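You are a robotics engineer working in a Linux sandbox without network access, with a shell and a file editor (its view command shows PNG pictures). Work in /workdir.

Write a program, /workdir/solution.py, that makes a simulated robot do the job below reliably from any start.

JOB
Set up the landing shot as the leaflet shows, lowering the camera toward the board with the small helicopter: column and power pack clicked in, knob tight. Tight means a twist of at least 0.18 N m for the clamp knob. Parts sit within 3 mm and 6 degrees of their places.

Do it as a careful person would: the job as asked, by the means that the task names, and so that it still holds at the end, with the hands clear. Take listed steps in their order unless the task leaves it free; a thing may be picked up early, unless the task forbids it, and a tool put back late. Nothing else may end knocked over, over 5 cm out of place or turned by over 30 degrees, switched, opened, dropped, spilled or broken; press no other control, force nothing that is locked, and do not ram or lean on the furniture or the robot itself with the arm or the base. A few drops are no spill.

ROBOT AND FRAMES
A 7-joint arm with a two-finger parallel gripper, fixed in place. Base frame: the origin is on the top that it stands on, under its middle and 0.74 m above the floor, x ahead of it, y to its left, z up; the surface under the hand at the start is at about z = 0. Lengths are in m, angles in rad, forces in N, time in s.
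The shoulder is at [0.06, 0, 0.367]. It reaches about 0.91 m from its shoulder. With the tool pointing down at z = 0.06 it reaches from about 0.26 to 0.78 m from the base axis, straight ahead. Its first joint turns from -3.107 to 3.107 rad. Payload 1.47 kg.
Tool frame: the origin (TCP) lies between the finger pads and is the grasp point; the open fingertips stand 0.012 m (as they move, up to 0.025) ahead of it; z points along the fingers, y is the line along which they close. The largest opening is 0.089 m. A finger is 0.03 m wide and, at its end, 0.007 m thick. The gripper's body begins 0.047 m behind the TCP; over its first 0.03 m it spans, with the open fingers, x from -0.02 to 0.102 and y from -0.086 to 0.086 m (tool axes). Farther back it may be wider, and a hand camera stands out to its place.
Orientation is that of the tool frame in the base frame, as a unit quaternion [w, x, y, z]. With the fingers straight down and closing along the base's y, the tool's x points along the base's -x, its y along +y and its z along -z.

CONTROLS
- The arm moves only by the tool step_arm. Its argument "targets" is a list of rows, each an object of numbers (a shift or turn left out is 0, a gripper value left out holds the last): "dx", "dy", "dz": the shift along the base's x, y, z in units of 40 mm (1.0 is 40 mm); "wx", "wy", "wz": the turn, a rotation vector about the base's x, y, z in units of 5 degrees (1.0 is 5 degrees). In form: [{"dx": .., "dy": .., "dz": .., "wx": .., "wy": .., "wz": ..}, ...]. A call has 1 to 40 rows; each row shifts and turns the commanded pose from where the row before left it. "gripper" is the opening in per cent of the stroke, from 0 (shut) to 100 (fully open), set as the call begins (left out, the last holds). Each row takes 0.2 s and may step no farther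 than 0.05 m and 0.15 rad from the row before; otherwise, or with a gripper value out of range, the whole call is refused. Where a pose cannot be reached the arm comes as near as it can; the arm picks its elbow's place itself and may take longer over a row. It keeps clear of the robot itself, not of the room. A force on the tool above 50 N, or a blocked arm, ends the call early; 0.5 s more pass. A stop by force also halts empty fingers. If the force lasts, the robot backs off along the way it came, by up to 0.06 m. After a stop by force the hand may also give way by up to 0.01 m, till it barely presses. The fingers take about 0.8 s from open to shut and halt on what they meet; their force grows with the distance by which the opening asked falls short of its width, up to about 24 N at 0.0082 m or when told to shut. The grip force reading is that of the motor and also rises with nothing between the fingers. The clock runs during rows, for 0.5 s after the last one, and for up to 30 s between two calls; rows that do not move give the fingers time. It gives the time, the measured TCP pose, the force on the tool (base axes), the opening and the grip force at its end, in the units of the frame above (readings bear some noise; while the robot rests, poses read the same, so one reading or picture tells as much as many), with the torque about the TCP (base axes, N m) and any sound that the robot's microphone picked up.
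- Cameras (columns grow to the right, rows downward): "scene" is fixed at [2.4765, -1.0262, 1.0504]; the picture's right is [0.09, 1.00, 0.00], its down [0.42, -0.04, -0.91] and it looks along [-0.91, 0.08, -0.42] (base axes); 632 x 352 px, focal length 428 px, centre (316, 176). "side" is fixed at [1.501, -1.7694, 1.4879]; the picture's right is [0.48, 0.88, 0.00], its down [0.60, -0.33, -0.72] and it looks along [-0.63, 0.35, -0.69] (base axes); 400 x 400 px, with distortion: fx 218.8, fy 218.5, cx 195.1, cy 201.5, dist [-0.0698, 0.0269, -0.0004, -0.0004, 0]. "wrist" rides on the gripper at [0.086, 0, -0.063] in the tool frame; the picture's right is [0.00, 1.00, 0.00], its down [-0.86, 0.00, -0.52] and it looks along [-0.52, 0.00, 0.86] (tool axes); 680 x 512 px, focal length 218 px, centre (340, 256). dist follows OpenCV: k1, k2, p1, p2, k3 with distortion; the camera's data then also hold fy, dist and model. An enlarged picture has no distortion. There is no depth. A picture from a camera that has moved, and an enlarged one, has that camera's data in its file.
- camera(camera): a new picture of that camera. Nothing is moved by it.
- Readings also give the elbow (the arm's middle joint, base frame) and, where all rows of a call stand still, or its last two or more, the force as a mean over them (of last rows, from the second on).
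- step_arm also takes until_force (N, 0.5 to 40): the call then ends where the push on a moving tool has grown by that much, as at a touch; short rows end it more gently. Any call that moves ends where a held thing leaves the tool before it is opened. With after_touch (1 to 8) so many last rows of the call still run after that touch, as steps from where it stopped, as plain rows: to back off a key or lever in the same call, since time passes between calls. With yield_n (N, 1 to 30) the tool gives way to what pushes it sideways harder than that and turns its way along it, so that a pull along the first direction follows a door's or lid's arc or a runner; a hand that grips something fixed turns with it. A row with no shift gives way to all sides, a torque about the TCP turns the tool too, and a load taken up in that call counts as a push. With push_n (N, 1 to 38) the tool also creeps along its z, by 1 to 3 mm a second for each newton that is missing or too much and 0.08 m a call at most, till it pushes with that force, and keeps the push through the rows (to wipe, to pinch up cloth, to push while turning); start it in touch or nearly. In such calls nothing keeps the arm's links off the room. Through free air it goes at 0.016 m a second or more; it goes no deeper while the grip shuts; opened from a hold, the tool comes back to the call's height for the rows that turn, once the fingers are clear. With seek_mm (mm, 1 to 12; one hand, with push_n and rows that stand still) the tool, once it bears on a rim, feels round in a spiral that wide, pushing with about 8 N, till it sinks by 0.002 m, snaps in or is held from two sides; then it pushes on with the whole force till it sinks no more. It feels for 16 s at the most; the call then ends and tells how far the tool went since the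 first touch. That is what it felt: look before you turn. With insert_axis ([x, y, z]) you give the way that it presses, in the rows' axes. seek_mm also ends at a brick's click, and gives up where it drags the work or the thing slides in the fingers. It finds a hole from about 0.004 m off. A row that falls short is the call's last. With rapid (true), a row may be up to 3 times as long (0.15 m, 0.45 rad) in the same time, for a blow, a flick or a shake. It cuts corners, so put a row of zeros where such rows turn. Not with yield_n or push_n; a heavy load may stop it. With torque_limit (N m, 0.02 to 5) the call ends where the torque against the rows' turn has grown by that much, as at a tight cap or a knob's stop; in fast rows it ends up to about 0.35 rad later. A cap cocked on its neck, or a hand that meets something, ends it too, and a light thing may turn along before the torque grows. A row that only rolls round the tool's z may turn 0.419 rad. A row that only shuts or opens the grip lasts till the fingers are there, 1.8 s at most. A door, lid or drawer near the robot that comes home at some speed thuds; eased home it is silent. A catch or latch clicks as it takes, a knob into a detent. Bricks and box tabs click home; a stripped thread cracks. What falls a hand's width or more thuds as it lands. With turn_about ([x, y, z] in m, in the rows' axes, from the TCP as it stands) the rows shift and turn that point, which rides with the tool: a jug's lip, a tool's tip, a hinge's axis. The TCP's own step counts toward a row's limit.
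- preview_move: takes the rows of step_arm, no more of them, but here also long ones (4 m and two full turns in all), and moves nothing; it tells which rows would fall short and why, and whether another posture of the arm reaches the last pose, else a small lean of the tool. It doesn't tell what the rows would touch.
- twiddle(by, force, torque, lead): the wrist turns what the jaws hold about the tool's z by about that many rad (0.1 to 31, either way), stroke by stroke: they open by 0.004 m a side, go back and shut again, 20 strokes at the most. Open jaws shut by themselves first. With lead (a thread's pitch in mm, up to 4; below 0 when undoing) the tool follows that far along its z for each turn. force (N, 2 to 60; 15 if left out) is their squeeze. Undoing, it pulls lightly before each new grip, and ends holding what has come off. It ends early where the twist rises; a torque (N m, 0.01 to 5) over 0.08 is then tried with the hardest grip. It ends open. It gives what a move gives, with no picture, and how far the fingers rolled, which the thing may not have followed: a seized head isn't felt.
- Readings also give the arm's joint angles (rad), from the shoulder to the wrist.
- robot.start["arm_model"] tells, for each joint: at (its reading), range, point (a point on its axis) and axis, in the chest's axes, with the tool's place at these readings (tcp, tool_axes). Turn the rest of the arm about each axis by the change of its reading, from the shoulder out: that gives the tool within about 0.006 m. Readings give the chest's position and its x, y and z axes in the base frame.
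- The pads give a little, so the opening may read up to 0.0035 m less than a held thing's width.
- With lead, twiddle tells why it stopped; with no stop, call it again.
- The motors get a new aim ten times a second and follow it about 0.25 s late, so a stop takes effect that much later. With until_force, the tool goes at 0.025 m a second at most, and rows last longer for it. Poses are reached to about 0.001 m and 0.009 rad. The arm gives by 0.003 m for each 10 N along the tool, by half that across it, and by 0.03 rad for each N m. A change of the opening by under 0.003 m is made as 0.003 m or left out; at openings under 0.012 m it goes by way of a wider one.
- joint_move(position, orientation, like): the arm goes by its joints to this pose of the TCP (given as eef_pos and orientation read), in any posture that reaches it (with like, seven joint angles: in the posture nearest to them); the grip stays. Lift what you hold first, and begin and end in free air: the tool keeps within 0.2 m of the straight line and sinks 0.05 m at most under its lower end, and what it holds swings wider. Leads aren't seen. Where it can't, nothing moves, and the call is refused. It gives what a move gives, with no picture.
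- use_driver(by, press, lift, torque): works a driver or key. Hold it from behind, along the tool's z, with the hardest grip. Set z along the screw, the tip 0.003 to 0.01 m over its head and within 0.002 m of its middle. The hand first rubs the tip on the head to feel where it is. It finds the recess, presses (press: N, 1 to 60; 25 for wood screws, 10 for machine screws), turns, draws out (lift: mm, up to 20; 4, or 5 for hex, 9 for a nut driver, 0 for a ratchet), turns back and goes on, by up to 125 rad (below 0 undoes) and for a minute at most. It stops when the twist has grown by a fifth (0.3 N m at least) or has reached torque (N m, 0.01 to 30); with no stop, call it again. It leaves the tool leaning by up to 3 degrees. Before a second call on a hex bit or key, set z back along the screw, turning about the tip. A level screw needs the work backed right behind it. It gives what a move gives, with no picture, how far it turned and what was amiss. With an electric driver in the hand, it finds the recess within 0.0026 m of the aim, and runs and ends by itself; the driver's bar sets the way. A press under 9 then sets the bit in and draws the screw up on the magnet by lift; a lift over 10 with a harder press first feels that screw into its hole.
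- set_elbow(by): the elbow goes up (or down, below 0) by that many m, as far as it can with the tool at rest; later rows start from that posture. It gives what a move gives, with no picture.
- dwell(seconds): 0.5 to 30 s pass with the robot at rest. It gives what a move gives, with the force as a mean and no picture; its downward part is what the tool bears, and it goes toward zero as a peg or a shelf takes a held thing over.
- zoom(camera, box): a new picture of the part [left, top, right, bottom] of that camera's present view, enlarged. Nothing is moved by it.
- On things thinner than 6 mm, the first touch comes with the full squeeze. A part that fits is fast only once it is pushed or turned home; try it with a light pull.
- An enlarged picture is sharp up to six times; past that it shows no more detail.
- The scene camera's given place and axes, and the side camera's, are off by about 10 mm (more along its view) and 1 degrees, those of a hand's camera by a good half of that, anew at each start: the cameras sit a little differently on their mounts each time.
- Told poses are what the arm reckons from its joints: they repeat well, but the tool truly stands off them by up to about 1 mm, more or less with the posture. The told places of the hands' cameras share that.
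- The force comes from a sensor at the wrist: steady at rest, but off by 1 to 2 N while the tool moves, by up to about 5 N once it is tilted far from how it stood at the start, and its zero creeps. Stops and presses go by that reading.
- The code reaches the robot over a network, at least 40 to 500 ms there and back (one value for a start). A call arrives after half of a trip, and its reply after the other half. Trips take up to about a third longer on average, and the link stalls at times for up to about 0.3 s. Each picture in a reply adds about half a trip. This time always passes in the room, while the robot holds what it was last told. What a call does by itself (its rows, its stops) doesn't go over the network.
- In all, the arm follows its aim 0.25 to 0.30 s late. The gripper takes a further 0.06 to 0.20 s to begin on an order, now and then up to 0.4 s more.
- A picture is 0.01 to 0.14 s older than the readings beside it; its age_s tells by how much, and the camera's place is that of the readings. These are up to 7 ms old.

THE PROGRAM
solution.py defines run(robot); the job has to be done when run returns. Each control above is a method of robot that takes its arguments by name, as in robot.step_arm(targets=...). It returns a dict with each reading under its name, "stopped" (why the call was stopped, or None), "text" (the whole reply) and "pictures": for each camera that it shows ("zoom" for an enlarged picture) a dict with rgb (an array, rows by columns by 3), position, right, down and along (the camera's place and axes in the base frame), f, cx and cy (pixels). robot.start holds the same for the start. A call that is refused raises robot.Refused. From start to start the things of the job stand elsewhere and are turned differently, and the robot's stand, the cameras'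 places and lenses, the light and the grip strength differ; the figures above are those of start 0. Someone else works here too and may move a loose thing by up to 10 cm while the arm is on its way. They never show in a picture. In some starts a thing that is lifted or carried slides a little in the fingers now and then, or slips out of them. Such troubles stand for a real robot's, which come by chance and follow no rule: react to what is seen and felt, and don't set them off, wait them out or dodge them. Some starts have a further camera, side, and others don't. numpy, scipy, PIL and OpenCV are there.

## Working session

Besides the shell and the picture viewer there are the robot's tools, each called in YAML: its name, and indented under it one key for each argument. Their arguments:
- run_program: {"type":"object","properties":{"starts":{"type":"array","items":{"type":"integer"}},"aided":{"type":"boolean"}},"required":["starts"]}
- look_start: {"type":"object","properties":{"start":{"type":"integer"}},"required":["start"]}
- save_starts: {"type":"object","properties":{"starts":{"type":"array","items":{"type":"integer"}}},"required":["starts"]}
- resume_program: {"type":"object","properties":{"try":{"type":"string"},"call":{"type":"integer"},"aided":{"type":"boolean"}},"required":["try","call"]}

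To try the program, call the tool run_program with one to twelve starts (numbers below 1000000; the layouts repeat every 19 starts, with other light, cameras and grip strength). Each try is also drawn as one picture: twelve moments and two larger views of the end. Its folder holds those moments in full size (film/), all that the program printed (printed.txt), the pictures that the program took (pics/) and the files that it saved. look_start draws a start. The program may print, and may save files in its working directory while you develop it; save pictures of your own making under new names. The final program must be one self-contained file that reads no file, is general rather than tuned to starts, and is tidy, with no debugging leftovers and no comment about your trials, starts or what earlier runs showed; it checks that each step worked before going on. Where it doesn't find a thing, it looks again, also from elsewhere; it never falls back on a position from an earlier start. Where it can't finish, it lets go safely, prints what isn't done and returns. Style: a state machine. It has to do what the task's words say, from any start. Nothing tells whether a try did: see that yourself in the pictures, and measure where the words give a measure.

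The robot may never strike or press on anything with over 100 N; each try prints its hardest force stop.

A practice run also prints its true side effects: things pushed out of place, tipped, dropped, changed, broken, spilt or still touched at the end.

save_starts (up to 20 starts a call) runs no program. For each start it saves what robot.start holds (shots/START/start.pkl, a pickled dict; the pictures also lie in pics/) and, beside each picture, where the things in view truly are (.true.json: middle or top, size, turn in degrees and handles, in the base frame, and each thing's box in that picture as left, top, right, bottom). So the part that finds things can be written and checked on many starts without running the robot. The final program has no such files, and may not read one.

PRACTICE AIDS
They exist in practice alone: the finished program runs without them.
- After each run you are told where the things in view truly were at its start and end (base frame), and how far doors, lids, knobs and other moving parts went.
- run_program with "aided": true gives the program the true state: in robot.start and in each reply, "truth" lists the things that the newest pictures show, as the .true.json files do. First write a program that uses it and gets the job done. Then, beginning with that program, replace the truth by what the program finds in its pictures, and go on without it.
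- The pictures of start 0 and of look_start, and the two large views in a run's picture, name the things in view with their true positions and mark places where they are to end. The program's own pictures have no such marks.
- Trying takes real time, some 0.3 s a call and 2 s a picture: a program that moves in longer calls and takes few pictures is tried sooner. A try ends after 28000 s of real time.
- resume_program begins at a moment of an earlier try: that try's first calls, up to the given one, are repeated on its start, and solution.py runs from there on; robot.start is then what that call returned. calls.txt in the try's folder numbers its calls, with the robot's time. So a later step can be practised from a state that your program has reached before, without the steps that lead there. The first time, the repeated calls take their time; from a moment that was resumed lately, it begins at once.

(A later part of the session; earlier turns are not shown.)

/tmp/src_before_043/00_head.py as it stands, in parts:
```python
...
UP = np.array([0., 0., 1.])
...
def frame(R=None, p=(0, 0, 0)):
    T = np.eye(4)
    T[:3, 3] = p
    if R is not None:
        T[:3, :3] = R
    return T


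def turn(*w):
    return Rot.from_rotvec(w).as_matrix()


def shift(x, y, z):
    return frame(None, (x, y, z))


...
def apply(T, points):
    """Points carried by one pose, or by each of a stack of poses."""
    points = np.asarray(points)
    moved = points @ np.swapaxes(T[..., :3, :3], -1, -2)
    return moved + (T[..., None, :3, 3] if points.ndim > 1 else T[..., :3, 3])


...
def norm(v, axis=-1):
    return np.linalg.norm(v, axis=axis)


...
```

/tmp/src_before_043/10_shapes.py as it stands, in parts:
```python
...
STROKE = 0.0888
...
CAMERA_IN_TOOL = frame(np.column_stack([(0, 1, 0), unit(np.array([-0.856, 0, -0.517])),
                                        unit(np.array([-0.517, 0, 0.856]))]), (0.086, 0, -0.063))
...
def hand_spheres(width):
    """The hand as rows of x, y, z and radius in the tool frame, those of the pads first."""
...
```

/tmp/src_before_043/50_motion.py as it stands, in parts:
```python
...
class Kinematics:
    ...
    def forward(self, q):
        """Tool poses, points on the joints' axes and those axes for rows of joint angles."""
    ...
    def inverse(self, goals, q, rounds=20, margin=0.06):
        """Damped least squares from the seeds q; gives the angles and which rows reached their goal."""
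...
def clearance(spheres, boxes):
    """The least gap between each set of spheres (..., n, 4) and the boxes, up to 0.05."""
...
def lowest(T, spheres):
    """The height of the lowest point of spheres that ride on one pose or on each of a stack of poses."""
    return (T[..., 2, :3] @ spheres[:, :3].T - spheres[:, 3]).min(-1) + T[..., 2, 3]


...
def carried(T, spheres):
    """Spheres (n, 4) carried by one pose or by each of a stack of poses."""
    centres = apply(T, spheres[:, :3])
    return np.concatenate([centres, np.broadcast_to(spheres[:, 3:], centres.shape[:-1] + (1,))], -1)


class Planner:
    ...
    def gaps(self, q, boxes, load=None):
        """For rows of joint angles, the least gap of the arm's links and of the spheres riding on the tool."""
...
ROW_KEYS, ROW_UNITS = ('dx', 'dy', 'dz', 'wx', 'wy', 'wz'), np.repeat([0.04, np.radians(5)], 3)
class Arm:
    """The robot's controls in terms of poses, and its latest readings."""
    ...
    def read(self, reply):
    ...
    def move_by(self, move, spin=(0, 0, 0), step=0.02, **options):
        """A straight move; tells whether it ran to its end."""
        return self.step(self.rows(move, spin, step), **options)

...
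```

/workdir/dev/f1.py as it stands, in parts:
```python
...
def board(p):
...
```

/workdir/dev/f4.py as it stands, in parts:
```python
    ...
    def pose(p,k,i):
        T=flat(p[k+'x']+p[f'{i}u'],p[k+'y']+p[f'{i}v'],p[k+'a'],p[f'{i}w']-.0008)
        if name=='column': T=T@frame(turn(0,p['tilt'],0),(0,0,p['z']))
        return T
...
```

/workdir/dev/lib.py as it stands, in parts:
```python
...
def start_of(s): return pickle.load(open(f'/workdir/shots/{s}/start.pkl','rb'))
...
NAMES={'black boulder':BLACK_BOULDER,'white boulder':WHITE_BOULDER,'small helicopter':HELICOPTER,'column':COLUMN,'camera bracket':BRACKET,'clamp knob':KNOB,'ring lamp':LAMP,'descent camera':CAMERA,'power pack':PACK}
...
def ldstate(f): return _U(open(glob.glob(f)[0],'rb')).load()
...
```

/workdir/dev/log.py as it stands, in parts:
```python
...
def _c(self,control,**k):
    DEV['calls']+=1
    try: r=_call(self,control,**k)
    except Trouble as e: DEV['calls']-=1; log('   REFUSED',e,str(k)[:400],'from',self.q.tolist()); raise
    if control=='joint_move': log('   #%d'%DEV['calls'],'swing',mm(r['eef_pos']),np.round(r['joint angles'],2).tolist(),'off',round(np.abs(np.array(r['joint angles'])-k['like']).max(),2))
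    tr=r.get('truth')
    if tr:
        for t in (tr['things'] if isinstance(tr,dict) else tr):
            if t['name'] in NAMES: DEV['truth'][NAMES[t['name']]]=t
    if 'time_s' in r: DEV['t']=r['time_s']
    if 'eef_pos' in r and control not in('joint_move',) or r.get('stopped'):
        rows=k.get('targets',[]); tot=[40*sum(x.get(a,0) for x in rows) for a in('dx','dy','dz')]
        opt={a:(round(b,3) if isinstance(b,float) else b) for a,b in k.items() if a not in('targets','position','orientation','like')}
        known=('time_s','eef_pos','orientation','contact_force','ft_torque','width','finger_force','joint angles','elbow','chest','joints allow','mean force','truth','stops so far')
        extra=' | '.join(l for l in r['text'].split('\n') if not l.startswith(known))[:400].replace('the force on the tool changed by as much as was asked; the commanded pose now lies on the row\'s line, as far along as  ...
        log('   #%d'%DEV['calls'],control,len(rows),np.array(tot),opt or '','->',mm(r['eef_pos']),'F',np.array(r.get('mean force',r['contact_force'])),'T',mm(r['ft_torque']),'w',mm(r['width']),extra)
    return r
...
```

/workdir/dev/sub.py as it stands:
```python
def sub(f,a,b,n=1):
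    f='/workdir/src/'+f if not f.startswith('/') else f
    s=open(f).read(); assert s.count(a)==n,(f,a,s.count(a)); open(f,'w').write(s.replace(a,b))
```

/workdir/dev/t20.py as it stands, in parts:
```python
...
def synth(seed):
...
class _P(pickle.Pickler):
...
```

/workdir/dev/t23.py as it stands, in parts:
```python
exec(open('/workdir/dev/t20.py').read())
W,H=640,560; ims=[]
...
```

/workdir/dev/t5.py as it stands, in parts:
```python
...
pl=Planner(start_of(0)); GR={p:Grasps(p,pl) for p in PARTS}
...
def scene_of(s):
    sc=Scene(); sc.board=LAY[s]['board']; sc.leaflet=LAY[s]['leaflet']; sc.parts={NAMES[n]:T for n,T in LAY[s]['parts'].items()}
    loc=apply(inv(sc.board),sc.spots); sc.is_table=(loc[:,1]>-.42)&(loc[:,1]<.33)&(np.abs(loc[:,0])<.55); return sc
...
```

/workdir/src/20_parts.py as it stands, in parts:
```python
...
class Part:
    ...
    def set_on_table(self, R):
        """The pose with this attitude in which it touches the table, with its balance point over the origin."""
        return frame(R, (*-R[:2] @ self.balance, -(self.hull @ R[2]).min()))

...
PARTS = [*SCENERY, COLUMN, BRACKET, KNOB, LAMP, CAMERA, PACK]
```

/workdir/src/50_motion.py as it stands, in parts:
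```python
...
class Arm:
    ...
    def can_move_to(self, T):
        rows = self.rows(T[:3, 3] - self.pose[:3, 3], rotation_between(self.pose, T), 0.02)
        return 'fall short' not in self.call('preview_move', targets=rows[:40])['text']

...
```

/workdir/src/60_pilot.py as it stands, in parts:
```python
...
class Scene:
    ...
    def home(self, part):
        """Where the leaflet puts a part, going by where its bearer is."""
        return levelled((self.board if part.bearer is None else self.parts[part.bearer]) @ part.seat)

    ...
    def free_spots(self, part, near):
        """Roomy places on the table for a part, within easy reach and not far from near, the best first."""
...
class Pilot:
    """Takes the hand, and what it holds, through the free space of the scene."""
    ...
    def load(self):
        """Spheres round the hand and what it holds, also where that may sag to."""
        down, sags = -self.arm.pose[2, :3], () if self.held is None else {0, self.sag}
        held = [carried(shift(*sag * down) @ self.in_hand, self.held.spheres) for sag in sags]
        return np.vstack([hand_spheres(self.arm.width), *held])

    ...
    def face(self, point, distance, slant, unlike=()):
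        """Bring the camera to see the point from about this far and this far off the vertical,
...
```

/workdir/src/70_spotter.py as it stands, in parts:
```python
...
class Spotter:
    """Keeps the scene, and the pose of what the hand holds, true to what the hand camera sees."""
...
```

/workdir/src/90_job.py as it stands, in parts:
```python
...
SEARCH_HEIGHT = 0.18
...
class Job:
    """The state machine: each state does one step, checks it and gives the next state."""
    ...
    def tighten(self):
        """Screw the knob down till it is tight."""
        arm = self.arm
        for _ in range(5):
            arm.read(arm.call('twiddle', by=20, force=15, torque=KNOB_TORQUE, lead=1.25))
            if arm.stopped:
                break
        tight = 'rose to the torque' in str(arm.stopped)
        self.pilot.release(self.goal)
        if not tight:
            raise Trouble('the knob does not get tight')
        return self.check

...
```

```bash
cd /workdir; cat /tmp/s0.txt /tmp/s1.txt | wc -l; cat /tmp/s0.txt /tmp/s1.txt | grep "FAIL\|LOOP\|Error" | cut -c1-200 | tail -5; cat > dev/sim.py <<'E'
# kinematic dry run of the whole state machine on synthetic layouts
exec(open('/workdir/dev/t20.py').read())
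import traceback
START=start_of(0); kin=pl.kin
class Dummy:
    def __init__(s,t): s.tool=t
class Bot:
    class Refused(Exception): pass
    def __init__(s): s.start=START; s.q=np.array(START['joint angles']); s.T=kin.forward(s.q)[0][0]; s.w=STROKE; s.notes=[]; s.n=0
    def reply(s,**k):
        x,y,z,w=Rot.from_matrix(s.T[:3,:3]).as_quat(); s.n+=1
        return {'orientation':[w,x,y,z],'eef_pos':s.T[:3,3].tolist(),'joint angles':s.q.tolist(),'width':s.w,'contact_force':[0,0,0],'stopped':None,'text':'',**k}
    def note(s,m):
        if not s.notes or s.notes[-1].split(':')[0]!=(s.state+':'): s.notes.append(s.state+': '+m)
    def watch(s,Q):
        j=s.job; sc=j.scene; T=kin.forward(Q)[0]; st=s.state.split('_')[0]
        boxes=sc.boxes(j.part) if st in('pick','release','tighten','press','set','true') else sc.boxes()
        g=min(pl.gaps(Q,boxes).min(),clearance(carried(T,hand_spheres(s.w)),boxes).min())
        if g<-.0015: s.note('hand/arm gap %.1f'%(1000*g))
        if j.pilot.held is not None and st in('carry','pick'):
            g=clearance(carried(T@j.pilot.in_hand,j.pilot.held.spheres),sc.boxes()); g=g[lowest(T@j.pilot.in_hand,j.pilot.held.spheres)>.005]
            if len(g) and g.min()<-.003: s.note('load gap %.1f'%(1000*g.min()))
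    def track(s,targets):
        T,q,Q,short=s.T,s.q,[],False
        for r in targets:
            d=np.array([r.get(k,0) for k in ROW_KEYS])*ROW_UNITS; T=frame(turn(*d[3:])@T[:3,:3],T[:3,3]+d[:3])
            qq,ok=kin.inverse(T,q,margin=.02); q=qq[0]; Q.append(q); short|=not ok[0] and norm(kin.forward(q)[0][0][:3,3]-T[:3,3])>.002
        return T,np.array(Q),short
    def preview_move(s,targets): return {'text':'fall short' if s.track(targets)[2] else ''}
    def step_arm(s,targets,gripper=None,**k):
        if gripper is not None: s.w=gripper/100*STROKE if gripper>0 else s.job.width-.0005 if s.state.startswith('pick') else 0.
        T,Q,short=s.track(targets)
        if short: s.note('falls short')
        s.T,s.q=T,Q[-1]; s.watch(Q)
        return s.reply(heard='snap' if k.get('push_n',0)>10 else '')
    def joint_move(s,position,orientation,like):
        w,x,y,z=orientation; T=frame(Rot.from_quat([x,y,z,w]).as_matrix(),position); q,ok=kin.inverse(T,np.array(like),margin=.02)
        if not ok[0]: raise s.Refused('no way there')
        s.watch(np.linspace(s.q,q[0],25)); s.T,s.q=T,q[0]; return s.reply()
    def twiddle(s,**k): return s.reply(stopped='rose to the torque')
Arm.look=lambda s,*a:Dummy(s.pose)
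def _lower(s,level,force): s.arm.move_by((level-s.arm.aim[2,3])*UP); return 0.
Pilot.lower=_lower
Spotter.scan=lambda s,*a:None
def _rel(s,part,views,stances=()):
    if stances:
        T=s.scene.parts[part]; st=max(part.stances,key=lambda U:(part.twins[:,:3,:3]@T[2,:3]@U[2,:3]).max())
        best=max((part.twins[:,:3,:3]@st[2,:3]),key=lambda u:u@T[2,:3]); R=Rot.align_vectors([UP],[T[:3,:3]@best])[0].as_matrix()@T[:3,:3]
        s.scene.parts[part]=shift(*apply(T,part.balance)*(1,1,0))@part.set_on_table(R)
Spotter.relocate=_rel
Spotter.measure_held=lambda s,v:None
Spotter.measure_seat=lambda s,part,v,held=():s.scene.home(part)
def _mp(s,parts,point,distance,sides):
    tried=[]
    for _ in range(sides): s.pilot.face(point,distance,0.65,tried); tried.append(s.arm.pose)
Spotter.measure_placed=_mp
def dry(seed,verbose=False):
    sc=synth(seed) if seed>=19 else scene_of(seed); bot=Bot(); job=Job.__new__(Job); G0=Grasps
    globals()['Grasps']=lambda p,planner:GR[p]
    try: job.__init__(bot)
    finally: globals()['Grasps']=G0
    for g in GR.values(): g.used.clear(); g.shunned.clear()
    bot.job=job; J=job.scene; J.board=sc.board; J.is_table=sc.is_table; job.arm.mount=CAMERA_IN_TOOL.copy(); J.floor=SEARCH_HEIGHT; bot.state='look'
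    for p in PARTS:
        if p not in sc.parts: sc.parts[p]=shift(*sc.free_spots(p,np.array([.4,0,0]))[0])@p.stances[0]
    try:
        tried=[]
        for _ in range(5): job.pilot.face(J.board[:3,3],.3,.45,tried[-4:]); tried.append(job.arm.pose)
        job.pilot.face(apply(J.board,(0,.2,.12)),.36,.8)
    except Trouble as e: bot.note(str(e))
    J.leaflet=sc.leaflet; J.parts=sc.parts; state=job.survey; hist=[]
    while state is not None:
        bot.state=state.__name__+'_'+(job.part.name[:3] if job.part else '')
        if verbose: print(bot.state,job.arm.pose[:3,3],job.arm.q.round(2))
        try: state=state()
        except Exception as e:
            bot.note(('' if isinstance(e,Trouble) else traceback.format_exc())+str(e)); job.troubles+=1
            if job.troubles==1 and job.part: _P(open('/tmp/tr_%d_%s.pk'%(seed,job.part.name.replace(' ','-')),'wb')).dump(vars(J))
            state=None if state==job.give_up or job.troubles>5 else job.recover
    notes=collections.Counter(bot.notes)
    return ('ok  ' if len(J.done)==9 else 'FAIL')+' tries %d '%sum(job.tries.values())+'; '.join('%s x%d'%kv if kv[1]>1 else kv[0] for kv in notes.items())
if sys.argv[0].endswith('sim.py'):
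  for seed in (range(*map(int,sys.argv[1:])) if sys.argv[1]!='l' else map(int,sys.argv[2:])):
    t=time.time(); print('%3d'%seed,dry(seed),round(time.time()-t),flush=True)
E
sleep 240; cat /tmp/s0.txt /tmp/s1.txt | wc -l; OMP_NUM_THREADS=1 timeout 300 python dev/sim.py 0 3
```

```text
155
138  bla 15>15w31| whi 30>30w43| hel 15>15| col 19>75| bra FAIL|(r0.85 [ 0.82 -0.23]) kno 0>0| lam 15>15| cam 0>0| pow 0>90| 28
160  bla 15>15w31| whi 15>15w34* 0>0w34| hel 0>0| col 19>75| bra FAIL|(r0.86 [0.83 0.24]) kno 0>0| lam 0>0| cam 15>15| pow 15>58* 17>0| 26
173  bla 15>15w31| whi 15>15w43| hel 0>0| col 49>45| bra 60>43* 17>0| kno 0>0| lam 0>0| cam 0>0| pow FAIL|(r0.83 [ 0.8  -0.25]) 39
195  bla 0>0w35| whi 15>15w34| hel 30>30| col 19>75| bra FAIL|(r0.86 [ 0.84 -0.18]) kno 0>0| lam 30>30| cam 0>0| pow 0>0* 0>90| 24
219  bla 15>15w32| whi 0>0w34| hel 30>30| col 34>60| bra 0>0| kno 15>15* 0>0| lam FAIL|(r0.86 [0.75 0.43]) cam 60>60| pow 0>90| 19
176
  0 FAIL tries 1 carry_bla: Traceback (most recent call last):
  File "/workdir/dev/sim.py", line 75, in dry
    try: state=state()
               ~~~~~^^
  File "/workdir/src/90_job.py", line 208, in carry
    pilot.travel(pilot.above(self.goal @ hold.poses[0], rise), q[cost.argmin()])
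    ~~~~~~~~~~~~^^^^^^^^^^^^^^^^^^^^^^^^^^^^^^^^^^^^^^^^^^^^^^^^^^^^^^^^^^^^^^^^
  File "/workdir/src/60_pilot.py", line 106, in travel
    legs = self.planner.route(self.arm.q, q, self.scene.boxes(), self.load(), self.scene.floor, self.is_holding())
  File "/workdir/src/50_motion.py", line 163, in route
    for headroom, margin in [(0.045, 0.03), (0.1, 0.03)] * low + [(1, 0.035), (1, 0.022), (1, 0.012)]:
                            ~~~~~~~~~~~~~~~~~~~~~~~~~~~~~^~~~~
TypeError: can't multiply sequence by non-int of type 'numpy.bool'
can't multiply sequence by non-int of type 'numpy.bool' x5; unload_bla: Traceback (most recent call last):
  File "/workdir/dev/sim.py", line 75, in dry
    try: state=state()
               ~~~~~^^
  File "/workdir/src/90_job.py", line 382, in unload
    pilot.travel(high[cost.argmin()], q[cost.argmin()])
    ~~~~~~~~~~~~^^^^^^^^^^^^^^^^^^^^^^^^^^^^^^^^^^^^^^^
  File "/workdir/src/60_pilot.py", line 106, in travel
    legs = self.planner.route(self.arm.q, q, self.scene.boxes(), self.load(), self.scene.floor, self.is_holding())
  File "/workdir/src/50_motion.py", line 163, in route
    for headroom, margin in [(0.045, 0.03), (0.1, 0.03)] * low + [(1, 0.035), (1, 0.022), (1, 0.012)]:
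                            ~~~~~~~~~~~~~~~~~~~~~~~~~~~~~^~~~~
TypeError: can't multiply sequence by non-int of type 'numpy.bool'
can't multiply sequence by non-int of type 'numpy.bool' 9
  1 FAIL tries 1 carry_bla: Traceback (most recent call last):
  File "/workdir/dev/sim.py", line 75, in dry
    try: state=state()
               ~~~~~^^
  File "/workdir/src/90_job.py", line 208, in carry
    pilot.travel(pilot.above(self.goal @ hold.poses[0], rise), q[cost.argmin()])
    ~~~~~~~~~~~~^^^^^^^^^^^^^^^^^^^^^^^^^^^^^^^^^^^^^^^^^^^^^^^^^^^^^^^^^^^^^^^^
  File "/workdir/src/60_pilot.py", line 106, in travel
    legs = self.planner.route(self.arm.q, q, self.scene.boxes(), self.load(), self.scene.floor, self.is_holding())
  File "/workdir/src/50_motion.py", line 163, in route
    for headroom, margin in [(0.045, 0.03), (0.1, 0.03)] * low + [(1, 0.035), (1, 0.022), (1, 0.012)]:
                            ~~~~~~~~~~~~~~~~~~~~~~~~~~~~~^~~~~
TypeError: can't multiply sequence by non-int of type 'numpy.bool'
can't multiply sequence by non-int of type 'numpy.bool' x5; unload_bla: Traceback (most recent call last):
  File "/workdir/dev/sim.py", line 75, in dry
    try: state=state()
               ~~~~~^^
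  File "/workdir/src/90_job.py", line 382, in unload
    pilot.travel(high[cost.argmin()], q[cost.argmin()])
    ~~~~~~~~~~~~^^^^^^^^^^^^^^^^^^^^^^^^^^^^^^^^^^^^^^^
  File "/workdir/src/60_pilot.py", line 106, in travel
    legs = self.planner.route(self.arm.q, q, self.scene.boxes(), self.load(), self.scene.floor, self.is_holding())
  File "/workdir/src/50_motion.py", line 163, in route
    for headroom, margin in [(0.045, 0.03), (0.1, 0.03)] * low + [(1, 0.035), (1, 0.022), (1, 0.012)]:
                            ~~~~~~~~~~~~~~~~~~~~~~~~~~~~~^~~~~
TypeError: can't multiply sequence by non-int of type 'numpy.bool'
can't multiply sequence by non-int of type 'numpy.bool' 7
  2 FAIL tries 1 carry_bla: Traceback (most recent call last):
  File "/workdir/dev/sim.py", line 75, in dry
    try: state=state()
               ~~~~~^^
  File "/workdir/src/90_job.py", line 208, in carry
    pilot.travel(pilot.above(self.goal @ hold.poses[0], rise), q[cost.argmin()])
    ~~~~~~~~~~~~^^^^^^^^^^^^^^^^^^^^^^^^^^^^^^^^^^^^^^^^^^^^^^^^^^^^^^^^^^^^^^^^
  File "/workdir/src/60_pilot.py", line 106, in travel
    legs = self.planner.route(self.arm.q, q, self.scene.boxes(), self.load(), self.scene.floor, self.is_holding())
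  File "/workdir/src/50_motion.py", line 163, in route
    for headroom, margin in [(0.045, 0.03), (0.1, 0.03)] * low + [(1, 0.035), (1, 0.022), (1, 0.012)]:
                            ~~~~~~~~~~~~~~~~~~~~~~~~~~~~~^~~~~
TypeError: can't multiply sequence by non-int of type 'numpy.bool'
can't multiply sequence by non-int of type 'numpy.bool' x5; unload_bla: Traceback (most recent call last):
  File "/workdir/dev/sim.py", line 75, in dry
    try: state=state()
               ~~~~~^^
  File "/workdir/src/90_job.py", line 382, in unload
    pilot.travel(high[cost.argmin()], q[cost.argmin()])
    ~~~~~~~~~~~~^^^^^^^^^^^^^^^^^^^^^^^^^^^^^^^^^^^^^^^
  File "/workdir/src/60_pilot.py", line 106, in travel
    legs = self.planner.route(self.arm.q, q, self.scene.boxes(), self.load(), self.scene.floor, self.is_holding())
  File "/workdir/src/50_motion.py", line 163, in route
    for headroom, margin in [(0.045, 0.03), (0.1, 0.03)] * low + [(1, 0.035), (1, 0.022), (1, 0.012)]:
                            ~~~~~~~~~~~~~~~~~~~~~~~~~~~~~^~~~~
TypeError: can't multiply sequence by non-int of type 'numpy.bool'
can't multiply sequence by non-int of type 'numpy.bool' 10
```

```bash
cd /workdir; cat > /tmp/e.py <<'E'
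exec(open('dev/sub.py').read())
sub('50_motion.py','''        for headroom, margin in [(0.045, 0.03), (0.1, 0.03)] * low + [(1, 0.035), (1, 0.022), (1, 0.012)]:
''','''        for headroom, margin in [(0.045, 0.03), (0.1, 0.03), (1, 0.035), (1, 0.022), (1, 0.012)][0 if low else 2:]:
''')
sub('/workdir/dev/sim.py',"traceback.format_exc())","traceback.format_exc()[-300:])")
E
python /tmp/e.py; sleep 100; cat /tmp/s0.txt /tmp/s1.txt | wc -l; OMP_NUM_THREADS=1 timeout 400 python dev/sim.py 0 3 | cut -c1-600
```

```text
188
  0 ok   tries 10  48
  1 ok   tries 9  41
  2 FAIL tries 15 pick_col: load gap -3.5; choose_cam: no way to grasp the power pack; choose_pow: no way to grasp the power pack x5 70
```

```bash
cd /workdir; cat /tmp/s0.txt /tmp/s1.txt | grep "FAIL\|LOOP\|Error" | cut -c1-200; cat > /tmp/a.py <<'E'
exec(open('dev/lib.py').read())
LAY=pickle.load(open('/workdir/dev/layouts.pkl','rb')); INV={v:k for k,v in NAMES.items()}; new={}
for d in sorted(glob.glob('runs/03[5-7]_start*')+glob.glob('runs/04[0-2]_start*')):
    n=int(d.split('start')[1])%19; fs=sorted(glob.glob(d+'/s*_choose_.pk'))
    if not fs or n in new: continue
    sc=ldstate(fs[0])['scene']
    if len(sc['parts'])<9: continue
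    new[n]=dict(board=sc['board'],leaflet=sc['leaflet'],parts={INV[p]:sc['parts'][p] for p in PARTS},is_table=sc['is_table'])
    print(n,d,'board',(1000*(LAY[n]['board']-sc['board'])[:2,3]).round(),'leaflet',(1000*(LAY[n]['leaflet']-sc['leaflet'])[:2,3]).round(),[k for k,T in LAY[n]['parts'].items() if norm(apply(T,NAMES[k].shape.middle)-apply(sc['parts'][NAMES[k]],NAMES[k].shape.middle))>.01])
print(len(new)); pickle.dump(new,open('/workdir/dev/layouts2.pkl','wb'))
E
python /tmp/a.py
```

```text
100  bla 15>15w35| whi 0>0w34| hel 30>30| col 34>60| bra FAIL|(r0.85 [ 0.81 -0.27]) kno 0>0| lam 45>45| cam 0>0| pow 0>90| 30
138  bla 15>15w31| whi 30>30w43| hel 15>15| col 19>75| bra FAIL|(r0.85 [ 0.82 -0.23]) kno 0>0| lam 15>15| cam 0>0| pow 0>90| 28
160  bla 15>15w31| whi 15>15w34* 0>0w34| hel 0>0| col 19>75| bra FAIL|(r0.86 [0.83 0.24]) kno 0>0| lam 0>0| cam 15>15| pow 15>58* 17>0| 26
173  bla 15>15w31| whi 15>15w43| hel 0>0| col 49>45| bra 60>43* 17>0| kno 0>0| lam 0>0| cam 0>0| pow FAIL|(r0.83 [ 0.8  -0.25]) 39
195  bla 0>0w35| whi 15>15w34| hel 30>30| col 19>75| bra FAIL|(r0.86 [ 0.84 -0.18]) kno 0>0| lam 30>30| cam 0>0| pow 0>0* 0>90| 24
219  bla 15>15w32| whi 0>0w34| hel 30>30| col 34>60| bra 0>0| kno 15>15* 0>0| lam FAIL|(r0.86 [0.75 0.43]) cam 60>60| pow 0>90| 19
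259  bla 0>0w35| whi 0>0w34| hel 0>0| col FAIL|(r0.89 [ 0.82 -0.33]) bra 15>15| lam 15>15| cam 0>0| 12
271  bla 0>0w35| whi 15>15w44| hel 30>30| col 19>75| bra FAIL|(r0.88 [ 0.81 -0.33]) kno 0>0| lam 15>15| cam 0>0| pow 0>90| 26
287  bla 15>15w35| whi 0>0w34| hel 0>0| col 34>60| bra FAIL|(r0.87 [ 0.83 -0.27]) kno 15>15* 0>0| lam 0>0| cam 0>0| pow 0>90| 28
14 runs/035_start109 board [-3. -3.] leaflet [ 0. -1.] []
15 runs/035_start110 board [ 8. -3.] leaflet [ -4. -13.] []
16 runs/035_start111 board [6. 4.] leaflet [9. 1.] ['black boulder', 'white boulder', 'small helicopter', 'camera bracket', 'column']
17 runs/035_start112 board [ 6. -2.] leaflet [ 5. -7.] []
18 runs/035_start113 board [10. -2.] leaflet [0. 2.] []
0 runs/035_start114 board [-3.  5.] leaflet [-2.  3.] []
1 runs/035_start115 board [ 8. -2.] leaflet [-0. -1.] []
2 runs/035_start116 board [-5. -7.] leaflet [-1. -0.] []
3 runs/035_start117 board [-5.  6.] leaflet [-4.  8.] []
4 runs/035_start118 board [5. 0.] leaflet [-1.  3.] []
5 runs/035_start119 board [8. 3.] leaflet [-4. -1.] []
6 runs/035_start120 board [-1.  0.] leaflet [-4. -1.] []
7 runs/036_start121 board [ 0. -1.] leaflet [0. 5.] []
8 runs/036_start122 board [4. 4.] leaflet [ 1. -1.] []
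9 runs/036_start123 board [-3.  3.] leaflet [-5.  9.] []
10 runs/036_start124 board [ 4. -2.] leaflet [1. 6.] []
11 runs/036_start125 board [-5. -2.] leaflet [ 0. -2.] []
12 runs/036_start126 board [6. 2.] leaflet [8. 4.] []
13 runs/036_start127 board [-4.  5.] leaflet [1. 0.] []
19
```

```bash
cd /workdir; ls; ls dev src; wc -l src/*; cat dev/build.sh dev/mk.sh
```

```text
dev
pics
runs
shots
solution.py
src
start0
dev:
ba.py
ba2.py
base.py
boardpar.pkl
boardpar2.pkl
boulders0.pkl
boulders1.pkl
build.sh
carve.py
clip.py
clipped.pkl
dense_black.pkl
dense_white.pkl
devfit.py
devutil.py
e1.py
e2.py
e3.py
e4.py
e5.py
f1.py
f2.py
f3.py
f4.py
f5.py
keep.py
kin.py
layouts.pkl
layouts.py
layouts2.pkl
ld.py
leafcheck.py
lib.py
log.py
mk.sh
mont.py
pm.py
sim.py
sub.py
t1.py
t10.py
t11.py
t12.py
t13.py
t14.py
t15.py
t16.py
t17.py
t18.py
t19.py
t2.py
t20.py
t21.py
t22.py
t23.py
t3.py
t4.py
t5.py
t6.py
t7.py
t8.py
t9.py
tr.sh
vis.py
x_drop.py
x_drop2.py
x_fault.py

src:
00_head.py
10_shapes.py
20_parts.py
30_vision.py
40_detect.py
50_motion.py
55_grasp.py
60_pilot.py
70_spotter.py
90_job.py
    82 src/00_head.py
   164 src/10_shapes.py
   200 src/20_parts.py
   182 src/30_vision.py
   158 src/40_detect.py
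   314 src/50_motion.py
   210 src/55_grasp.py
   215 src/60_pilot.py
   127 src/70_spotter.py
   396 src/90_job.py
  2048 total
#!/bin/bash
cd /workdir; cat src/*.py "$@" > solution.py; python -m py_compile solution.py && wc -l solution.py; rm -rf __pycache__
#!/bin/bash
# mk.sh [stop-state|-] [state pickle] [extra.py]
cd /workdir; rm -f /tmp/opt.py; touch /tmp/opt.py
[ -n "$1" ] && [ "$1" != - ] && echo "DEV['stop']='$1'" >> /tmp/opt.py
[ -n "$2" ] && [ "$2" != - ] && python -c "
import base64,zlib,os,sys
f='$2'; print('DEV[\"resume\"]=(%r,%r)'%(os.path.basename(f)[:-3],base64.b64encode(zlib.compress(open(f,'rb').read())).decode()))" >> /tmp/opt.py
dev/build.sh dev/log.py /tmp/opt.py $3
```

```bash
cd /workdir; cat src/90_job.py
```

```text
# ----------------------------------------------------------------- the job
LOOKOUTS = [(0.25, -0.1), (0, -0.25), (-0.25, -0.1), (0, 0), (0.33, 0.1), (-0.33, 0.1), (0.3, -0.3), (-0.3, -0.3)]
SEARCH_HEIGHT = 0.18
HOVER = 0.008
SEATED = 0.003
PROUD = {COLUMN: 0.001, KNOB: 0.007, PACK: 0.0035}  # how high these rest till they are made fast
KNOB_TORQUE = 0.26
PUSHES = (8, 11, 14, 17, 20, 23, 26, 29, 32, 36)
SHIFT_TOLERANCE, TURN_TOLERANCE = 0.003, np.radians(6)
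MOST_ATTEMPTS, MOST_TRIES, MOST_TROUBLES = 3, 12, 30


class Job:
    """The state machine: each state does one step, checks it and gives the next state."""

    def __init__(self, robot):
        self.robot, self.scene = robot, Scene()
        self.pilot = Pilot(robot, self.scene)
        self.arm, self.spotter = self.pilot.arm, Spotter(self.pilot)
        self.grasps = {part: Grasps(part, self.pilot.planner) for part in PARTS}
        self.tries, self.attempts, self.troubles, self.clicks = collections.Counter(), 0, 0, 0
        self.part = self.grasp = self.width = self.stage = self.goal = None

    def run(self, state):
        while state is not None:
            try:
                state = state()
            except Exception as trouble:
                print(f'{state.__name__}: {trouble}')
                self.troubles += 1
                state = (None if state == self.give_up else
                         self.recover if self.troubles < MOST_TROUBLES else self.give_up)
        missing = [part.name for part in PARTS if part not in self.scene.done]
        print('Not done: ' + ', '.join(missing) if missing else 'The landing shot is set up.')

    # Getting to know the table
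    def find_board(self):
        arm, tried = self.arm, []
        view = arm.look()
        for way in (0, 0.8, -0.8, 1.6, -1.6, 0.4, -0.4, None):
            spot, self.scene.board = find_board(view)
            if self.scene.board is not None:
                self.scene.floor = SEARCH_HEIGHT
                return self.calibrate
            if way is not None:
                self.pilot.face(apply(flat(0, 0, way), (0.48, 0, 0)) if spot is None else spot, 0.45, 0.3, tried[-2:])
                tried.append(arm.pose)
                view = arm.look()
        raise Trouble('the board does not show')

    def calibrate(self):
        arm, scene, tried, views, seen = self.arm, self.scene, [], [], []
        for _ in range(10):
            self.pilot.face(scene.board[:3, 3], 0.3, 0.45, tried[-4:])
            tried.append(arm.pose)
            view = arm.look(apply(scene.board, BOARD.v), 0.03)
            T = place_board(view, scene.board[:3, 3] * (1, 1, 0))
            if T is not None:
                views.append(view)
                seen.append(fit(BOARD, T, [view], np.array([0.02] * 3 + [0.03] * 3), 0.003)[0])
            if len(views) >= 5:
                mount, board, miss = calibrate(views[-5:], seen[-5:], scene.board)
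                if miss < 0.0015:
                    arm.mount, scene.board = mount, board
                    return self.find_leaflet
        raise Trouble('the views of the board disagree')

    def find_leaflet(self):
        """Find where the leaflet stands, so as to keep clear of it."""
        scene, tried, fits = self.scene, [], []
        for needed in (0.62, 0.62, 0.55, 0.45):
            self.pilot.face(apply(scene.board, (0, 0.2, 0.12)), 0.36, 0.8, tried[-1:])
            tried.append(self.arm.pose)
            fits += fit_leaflet(self.arm.look(), scene.board)
            pose, support = best_fit(fits)
            if support > needed:
                scene.leaflet = pose
                return self.survey
        raise Trouble('the leaflet does not show')

    def survey(self):
        """Look over the table till every part is found, first where the lost ones were last."""
        scene, tried = self.scene, {}
        scene.floor = SEARCH_HEIGHT
        lost = [part for part in scene.missing() if part in scene.lost_at]
        places = [scene.lost_at[part] * (1, 1, 0) for part in lost]
        places += [apply(scene.board, (*lookout, 0)) for lookout in LOOKOUTS]
        for thorough, (k, place) in itertools.product((False, True), enumerate(places)):
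            if scene.missing():
                try:
                    self.pilot.face(place, 0.42, 0.2 + 0.3 * thorough, tried.get(k, ()))
                except Trouble:
                    continue
                tried[k] = [self.arm.pose]
                self.spotter.scan(thorough)
                if k < len(lost) and lost[k] in scene.missing():
                    self.spotter.identify([lost[k]], scene.ground_under(place), thorough)
                self.spotter.examine()
        part = self.next_part()
        if part in scene.missing():
            print(f'The {part.name} does not show.')
            self.tries[part] += 4
            return self.survey if self.tries[part] <= MOST_TRIES else self.give_up
        scene.floor = CARRY_HEIGHT
        return self.choose

    def next_part(self):
        return next((part for part in PARTS if part not in self.scene.done), None)

    # Fetching a part
    def choose(self):
        """Plan how to take the next part."""
        scene, self.grasp = self.scene, None
        self.spotter.examine()
        self.part = part = self.next_part()
        if part is None:
            return self.inspect
        if part not in scene.parts:
            return self.survey
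        later = [other for other in PARTS[PARTS.index(part) + 1:] if other in set(scene.parts) - scene.done]
        if np.isinf(self.grasps[part].least_cost(scene)):
            self.part = part = next(filter(self.is_in_the_way, later), part)
        elif part not in SCENERY and not self.tries[part]:
            self.part = part = next(filter(self.is_hemmed_in, later), part)
        self.tries[part] += 1
        if self.tries[part] > MOST_TRIES:
            return self.give_up
        self.grasp, twin, self.stage = self.grasps[part].plan(scene, part is not self.next_part())
        scene.parts[part], self.width = scene.parts[part] @ twin, self.grasps[part].widths[self.grasp]
        return self.approach

    def is_hemmed_in(self, part):
        """Whether a later part should be moved now, as the rig would be in the way of getting it."""
        scene, cost = self.scene, self.grasps[part].least_cost
        return self.tries[part] < 4 and cost(scene.at_turn_of(part)) > cost(scene) + 1

    def is_in_the_way(self, part):
        """Whether a later part keeps the hand from the one that is due."""
        return np.isfinite(self.grasps[self.part].least_cost(self.scene, part))

    def grasp_pose(self):
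        return self.scene.parts[self.part] @ self.grasps[self.part].poses[self.grasp]

    def has_moved(self, planned):
        """Look at the part again; tells whether it is gone, or too far from where the plan had it."""
        part, scene = self.part, self.scene
        if part in scene.parts:
            self.spotter.relocate(part, [self.arm.look(apply(scene.parts[part], part.shape.v), 0.02)])
        if part not in scene.parts or part in scene.unsure:
            self.grasps[part].shunned += [planned] * (self.tries[part] > 2)
            return True
        tool = self.grasp_pose()
        return (norm(tool[:3, 3] - planned[:3, 3]) > 0.012 or norm(rotation_between(tool, planned)) > 0.2
                or hand_gaps(tool[None], self.width, LEAST_SLACK, scene.boxes(part))[0] < -0.001)

    def approach(self):
        """Go over the part and see that it and its neighbours are still there."""
        part, scene, tool = self.part, self.scene, self.grasp_pose()
        q, cost = self.grasps[part].postures(tool[None], scene.boxes(part), 0.06, near=self.arm.q)
        if np.isinf(cost[0]):
            raise Trouble(f'the {part.name} is out of reach')
        height = max(CARRY_HEIGHT, apply(scene.parts[part], part.shape.v)[:, 2].max() + 0.012)
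        self.arm.set_opening(self.width + 0.022)
        self.pilot.travel(self.pilot.above(tool @ BACK_OFF, 0, height), q[0])
        self.spotter.scan()
        return self.choose if self.has_moved(tool) else self.pick

    def pick(self):
        """Slide in round the part, grip it and lift it, unless it only needs turning in its seat."""
        arm, pilot, part, tool = self.arm, self.pilot, self.part, self.grasp_pose()
        arm.set_opening(widest_opening(tool, self.width, self.scene.boxes(part)))
        arm.go_to(tool @ BACK_OFF)
        if self.has_moved(tool):
            pilot.rise()
            return self.choose
        tool = self.grasp_pose()
        if not arm.can_move_to(tool):
            raise Trouble(f'the {part.name} is out of reach')
        arm.go_to(tool @ BACK_OFF)
        pilot.slide_to(tool)
        seated, self.attempts = part is CAMERA and self.is_home(part, np.inf), 0
        pilot.take(part, self.width, np.isinf(self.grasps[part].aside[self.grasp]))
        if seated:
            self.goal = part.turned_like(self.scene.home(part), arm.pose @ pilot.in_hand)
            return self.true_up
        pilot.rise(0.03)
        return self.carry

    # Putting it in its place
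    def carry(self):
        """Bring the part over its home, or over a place on the table where it can be taken anew."""
        pilot, part, scene = self.pilot, self.part, self.scene
        self.attempts += 1
        self.spotter.measure_held(self.look_at_held())
        hold = self.grasps[part].only(inv(pilot.in_hand), self.width)
        for at_home, goals in self.destinations():
            rise = (part.depth if at_home else 0.03) + 0.03
            cost = hold.rate(goals, scene.boxes(), rise)[0]
            if not at_home:
                cost[clearance(carried(goals, part.spheres), scene.boxes()) < 0.008] = np.inf
            if np.isfinite(cost).any():
                goals = goals[cost < cost.min() + 0.3]
                q, cost = hold.postures(goals @ hold.poses[0], scene.boxes(), rise, -1, self.arm.q)
                if np.isfinite(cost).any():
                    self.goal = goals[cost.argmin()]
                    pilot.travel(pilot.above(self.goal @ hold.poses[0], rise), q[cost.argmin()])
                    return self.align if at_home else self.set_down
        raise Trouble(f'there is no place for the {part.name} as it is held')

    def destinations(self):
        """Sets of poses for the held part, the most wanted first, and whether they are its home."""
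        part, scene = self.part, self.scene
        if self.stage is not None:
            yield False, self.stage[None]
        elif part is self.next_part() and self.attempts <= MOST_ATTEMPTS:
            yield True, scene.home(part) @ part.twins
        spots = scene.free_spots(part, self.arm.pose[:3, 3] * (1, 1, 0))
        for gap, stance in itertools.product((0, 0.004, 0.008), part.stances if spots else ()):
            yield False, np.array([flat(*spot[:2], yaw, gap) @ stance @ twin for spot in spots
                                   for yaw in YAWS for twin in part.twins])

    def look_at_held(self, *more):
        return self.arm.look(np.vstack([apply(self.arm.pose @ self.pilot.in_hand, self.part.shape.v), *more]))

    def set_down(self):
        """Stand the part on the table."""
        pilot = self.pilot
        self.spotter.measure_held(self.look_at_held())
        tool = self.goal @ inv(pilot.in_hand)
        self.arm.go_to(shift(0, 0, 0.03) @ tool, until_force=10)
        if pilot.lower(tool[2, 3], 3) > 0.012:
            self.stage = None
            raise Trouble(f'something is under the {self.part.name}')
        pilot.release(shift(0, 0, -apply(self.goal, self.part.hull)[:, 2].min()) @ self.goal)
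        self.scene.unsure.add(self.part)
        return self.choose

    def align(self):
        """Hover over the seat, and line the part up with it by pictures that show both."""
        arm, pilot, part = self.arm, self.pilot, self.part
        for _ in range(4):
            view = self.look_at_held(apply(self.goal, circle(0.03, part.depth, n=8)))
            self.spotter.measure_held(view)
            seat = self.spotter.measure_seat(part, view, [(part.shape, arm.pose @ pilot.in_hand)])
            self.goal = self.goal if seat is None else part.turned_like(seat, self.goal)
            tool = self.goal @ inv(pilot.in_hand)
            if hand_gaps(tool[None], self.width, LEAST_SLACK, self.scene.boxes())[0] < -0.001:
                raise Trouble(f'the {part.name} has slid in the fingers')
            tool[2, 3] += part.depth + HOVER
            near = norm(tool[:3, 3] - arm.aim[:3, 3]) < 0.002 and norm(rotation_between(tool, arm.aim)) < 0.03
            arm.go_to(tool, 0.008, until_force=10)
            if near:
                return self.seat
        raise Trouble(f'the {part.name} does not hold still')

    def seat(self):
        """Feel the part down into its seat, and round for the hole if it bears on the rim."""
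        arm, pilot, part = self.arm, self.pilot, self.part
        level = (self.goal @ inv(pilot.in_hand))[2, 3] + PROUD.get(part, 0)
        self.clicks = arm.clicks
        left = pilot.lower(level, 3 if part in SCENERY else 5)
        if part is PACK or left > SEATED and part not in SCENERY:
            arm.step([{}] * 3, push_n=8, seek_mm=3, insert_axis=[0, 0, -1])
            left = arm.pose[2, 3] - level
        if not (-0.004 < left < SEATED + 0.002 * (part in SCENERY) and pilot.is_holding()):
            raise Trouble(f'the {part.name} does not find its seat')
        return {KNOB: self.tighten, CAMERA: self.true_up, PACK: self.true_up}.get(part, self.release)

    def true_up(self):
        """Turn the held part into line where it sits, as nothing keeps the camera from turning in the lamp."""
        T = self.arm.aim @ self.pilot.in_hand
        self.arm.go_to(T @ flat(0, 0, rotation_between(T, self.goal)[2]) @ inv(self.pilot.in_hand))
        return self.release

    def tighten(self):
        """Screw the knob down till it is tight."""
        arm = self.arm
        for _ in range(5):
            arm.read(arm.call('twiddle', by=20, force=15, torque=KNOB_TORQUE, lead=1.25))
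            if arm.stopped:
                break
        tight = 'rose to the torque' in str(arm.stopped)
        self.pilot.release(self.goal)
        if not tight:
            raise Trouble('the knob does not get tight')
        return self.check

    def release(self):
        self.pilot.release(self.goal)
        return self.press if self.part in (COLUMN, PACK) and self.arm.clicks == self.clicks else self.check

    def press(self):
        """Press the part home with the shut fingertips till it snaps in."""
        arm, pilot, part, scene = self.arm, self.pilot, self.part, self.scene
        top = apply(self.goal, (0, 0, part.shape.v[:, 2].max() + fingertip(0)))
        tools = np.array([frame(self.goal[:3, :3] @ turn(0, 0, yaw) @ turn(0, np.pi, 0), top)
                          for yaw in np.arange(8) * np.pi / 4])
        q, cost = self.grasps[part].postures(tools, scene.boxes(), 0, near=arm.q)
        gap = clearance(carried(tools, hand_spheres(0)[PAD_SPHERES:]), scene.boxes(part))
        cost += np.where(gap > 0.004, 2 * np.maximum(0, 1 - gap / 0.03), np.inf)
        if np.isinf(cost.min()):
            raise Trouble(f'the top of the {part.name} is out of reach')
        tool = tools[cost.argmin()]
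        pilot.travel(tool @ BACK_OFF, q[cost.argmin()])
        arm.set_opening(0)
        arm.go_to(shift(0, 0, 0.012) @ tool)
        if abs(pilot.lower(tool[2, 3] + PROUD[part], 4)) < 0.005:
            for force in PUSHES:
                if arm.clicks == self.clicks and norm((arm.pose - tool)[:2, 3]) < 0.0055:
                    arm.step([{}] * 8, push_n=force)
        arm.go_to(tool @ BACK_OFF, 0.008)
        if arm.clicks == self.clicks:
            raise Trouble(f'the {part.name} did not snap in')
        return self.check

    # Checking
    def is_home(self, part, share):
        """Whether a part was seen at its home: within this share of the tolerances where it is free to stray."""
        scene = self.scene
        if part not in scene.parts or part.bearer not in (None, *scene.parts):
            return False
        home = scene.home(part)
        T = part.turned_like(scene.parts[part], home)
        shifted = norm(T[:3, 3] - home[:3, 3]) / SHIFT_TOLERANCE
        turned_off = norm(rotation_between(T, home)) / TURN_TOLERANCE
        if part in SCENERY:
            return max(shifted, turned_off) < share
        return (part in scene.fast or max(shifted, turned_off) < 1.5) and (part is not CAMERA or turned_off < share)

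    def check(self):
        """See that the part sits as it should, and well within the tolerances."""
        part, scene = self.part, self.scene
        parts = [BRACKET, KNOB] if part is KNOB else [part]
        if part in PROUD:
            scene.fast.update(PARTS[len(SCENERY):PARTS.index(part) + 1])
        self.spotter.measure_placed(parts, apply(self.goal, part.shape.middle), 0.2, 2)
        if self.is_home(part, 0.6 if self.tries[part] < 6 else 0.9):
            scene.done.add(part)
        return self.choose

    def inspect(self):
        """With the hand clear, see that nothing has been disturbed."""
        scene = self.scene
        self.spotter.measure_placed(PARTS, apply(scene.board, (0, -0.02, 0.1)), 0.32, 3)
        scene.done = {part for part in PARTS if self.is_home(part, 0.8 if self.tries[part] < 6 else 1)}
        return None if self.next_part() is None else self.choose

    # Trouble
    def recover(self):
        """Get clear of things, then go on with what the hand holds, or look again."""
        arm, pilot, scene, part = self.arm, self.pilot, self.scene, self.part
        arm.rest()
        if scene.board is None or arm.mount is CAMERA_IN_TOOL:
            return self.find_board
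        if scene.leaflet is None:
            return self.find_leaflet
        if pilot.is_holding():
            astray = pilot.has_lost_grip() or self.attempts > MOST_ATTEMPTS + 1
            pilot.sag = part.shape.radius if astray else pilot.sag
            pilot.lift_out()
            return self.unload if astray else self.carry
        if pilot.held is not None:
            scene.lost_at[part], pilot.held = apply(arm.pose @ pilot.in_hand, part.balance), None
        elif part in scene.parts and part not in scene.fast | scene.done:
            scene.unsure.add(part)
            if self.grasp is not None:
                self.grasps[part].shunned.append(self.grasp_pose())
        pilot.back_out()
        return self.survey

    def unload(self):
        """Take a part that has gone astray in the fingers to a free place, put it down and look for it anew."""
        arm, pilot, scene = self.arm, self.pilot, self.scene
        spots = scene.free_spots(self.part, arm.pose[:3, 3] * (1, 1, 0))
        tools = np.array([flat(*spot[:2], yaw) @ frame(arm.pose[:3, :3]) for spot in spots for yaw in YAWS])
        high, low = over(tools, pilot.load()), over(tools, hand_spheres(arm.width), height=0.01)
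        q, cost = pilot.planner.postures(np.stack([high, low], 1), scene.boxes(), arm.q)
        cost += 40 * (0.05 - clearance(carried(low, pilot.load() + (0, 0, 0, 0.01)), scene.boxes()))
        if np.isfinite(cost.min()):
            pilot.travel(high[cost.argmin()], q[cost.argmin()])
        pilot.let_down()
        scene.lose(self.part)
        return self.survey

    def give_up(self):
        """Let go of what the hand holds, and get clear."""
        if self.pilot.is_holding():
            self.pilot.let_down()
        self.pilot.back_out()


def run(robot):
    job = Job(robot)
    job.run(job.find_board)
```

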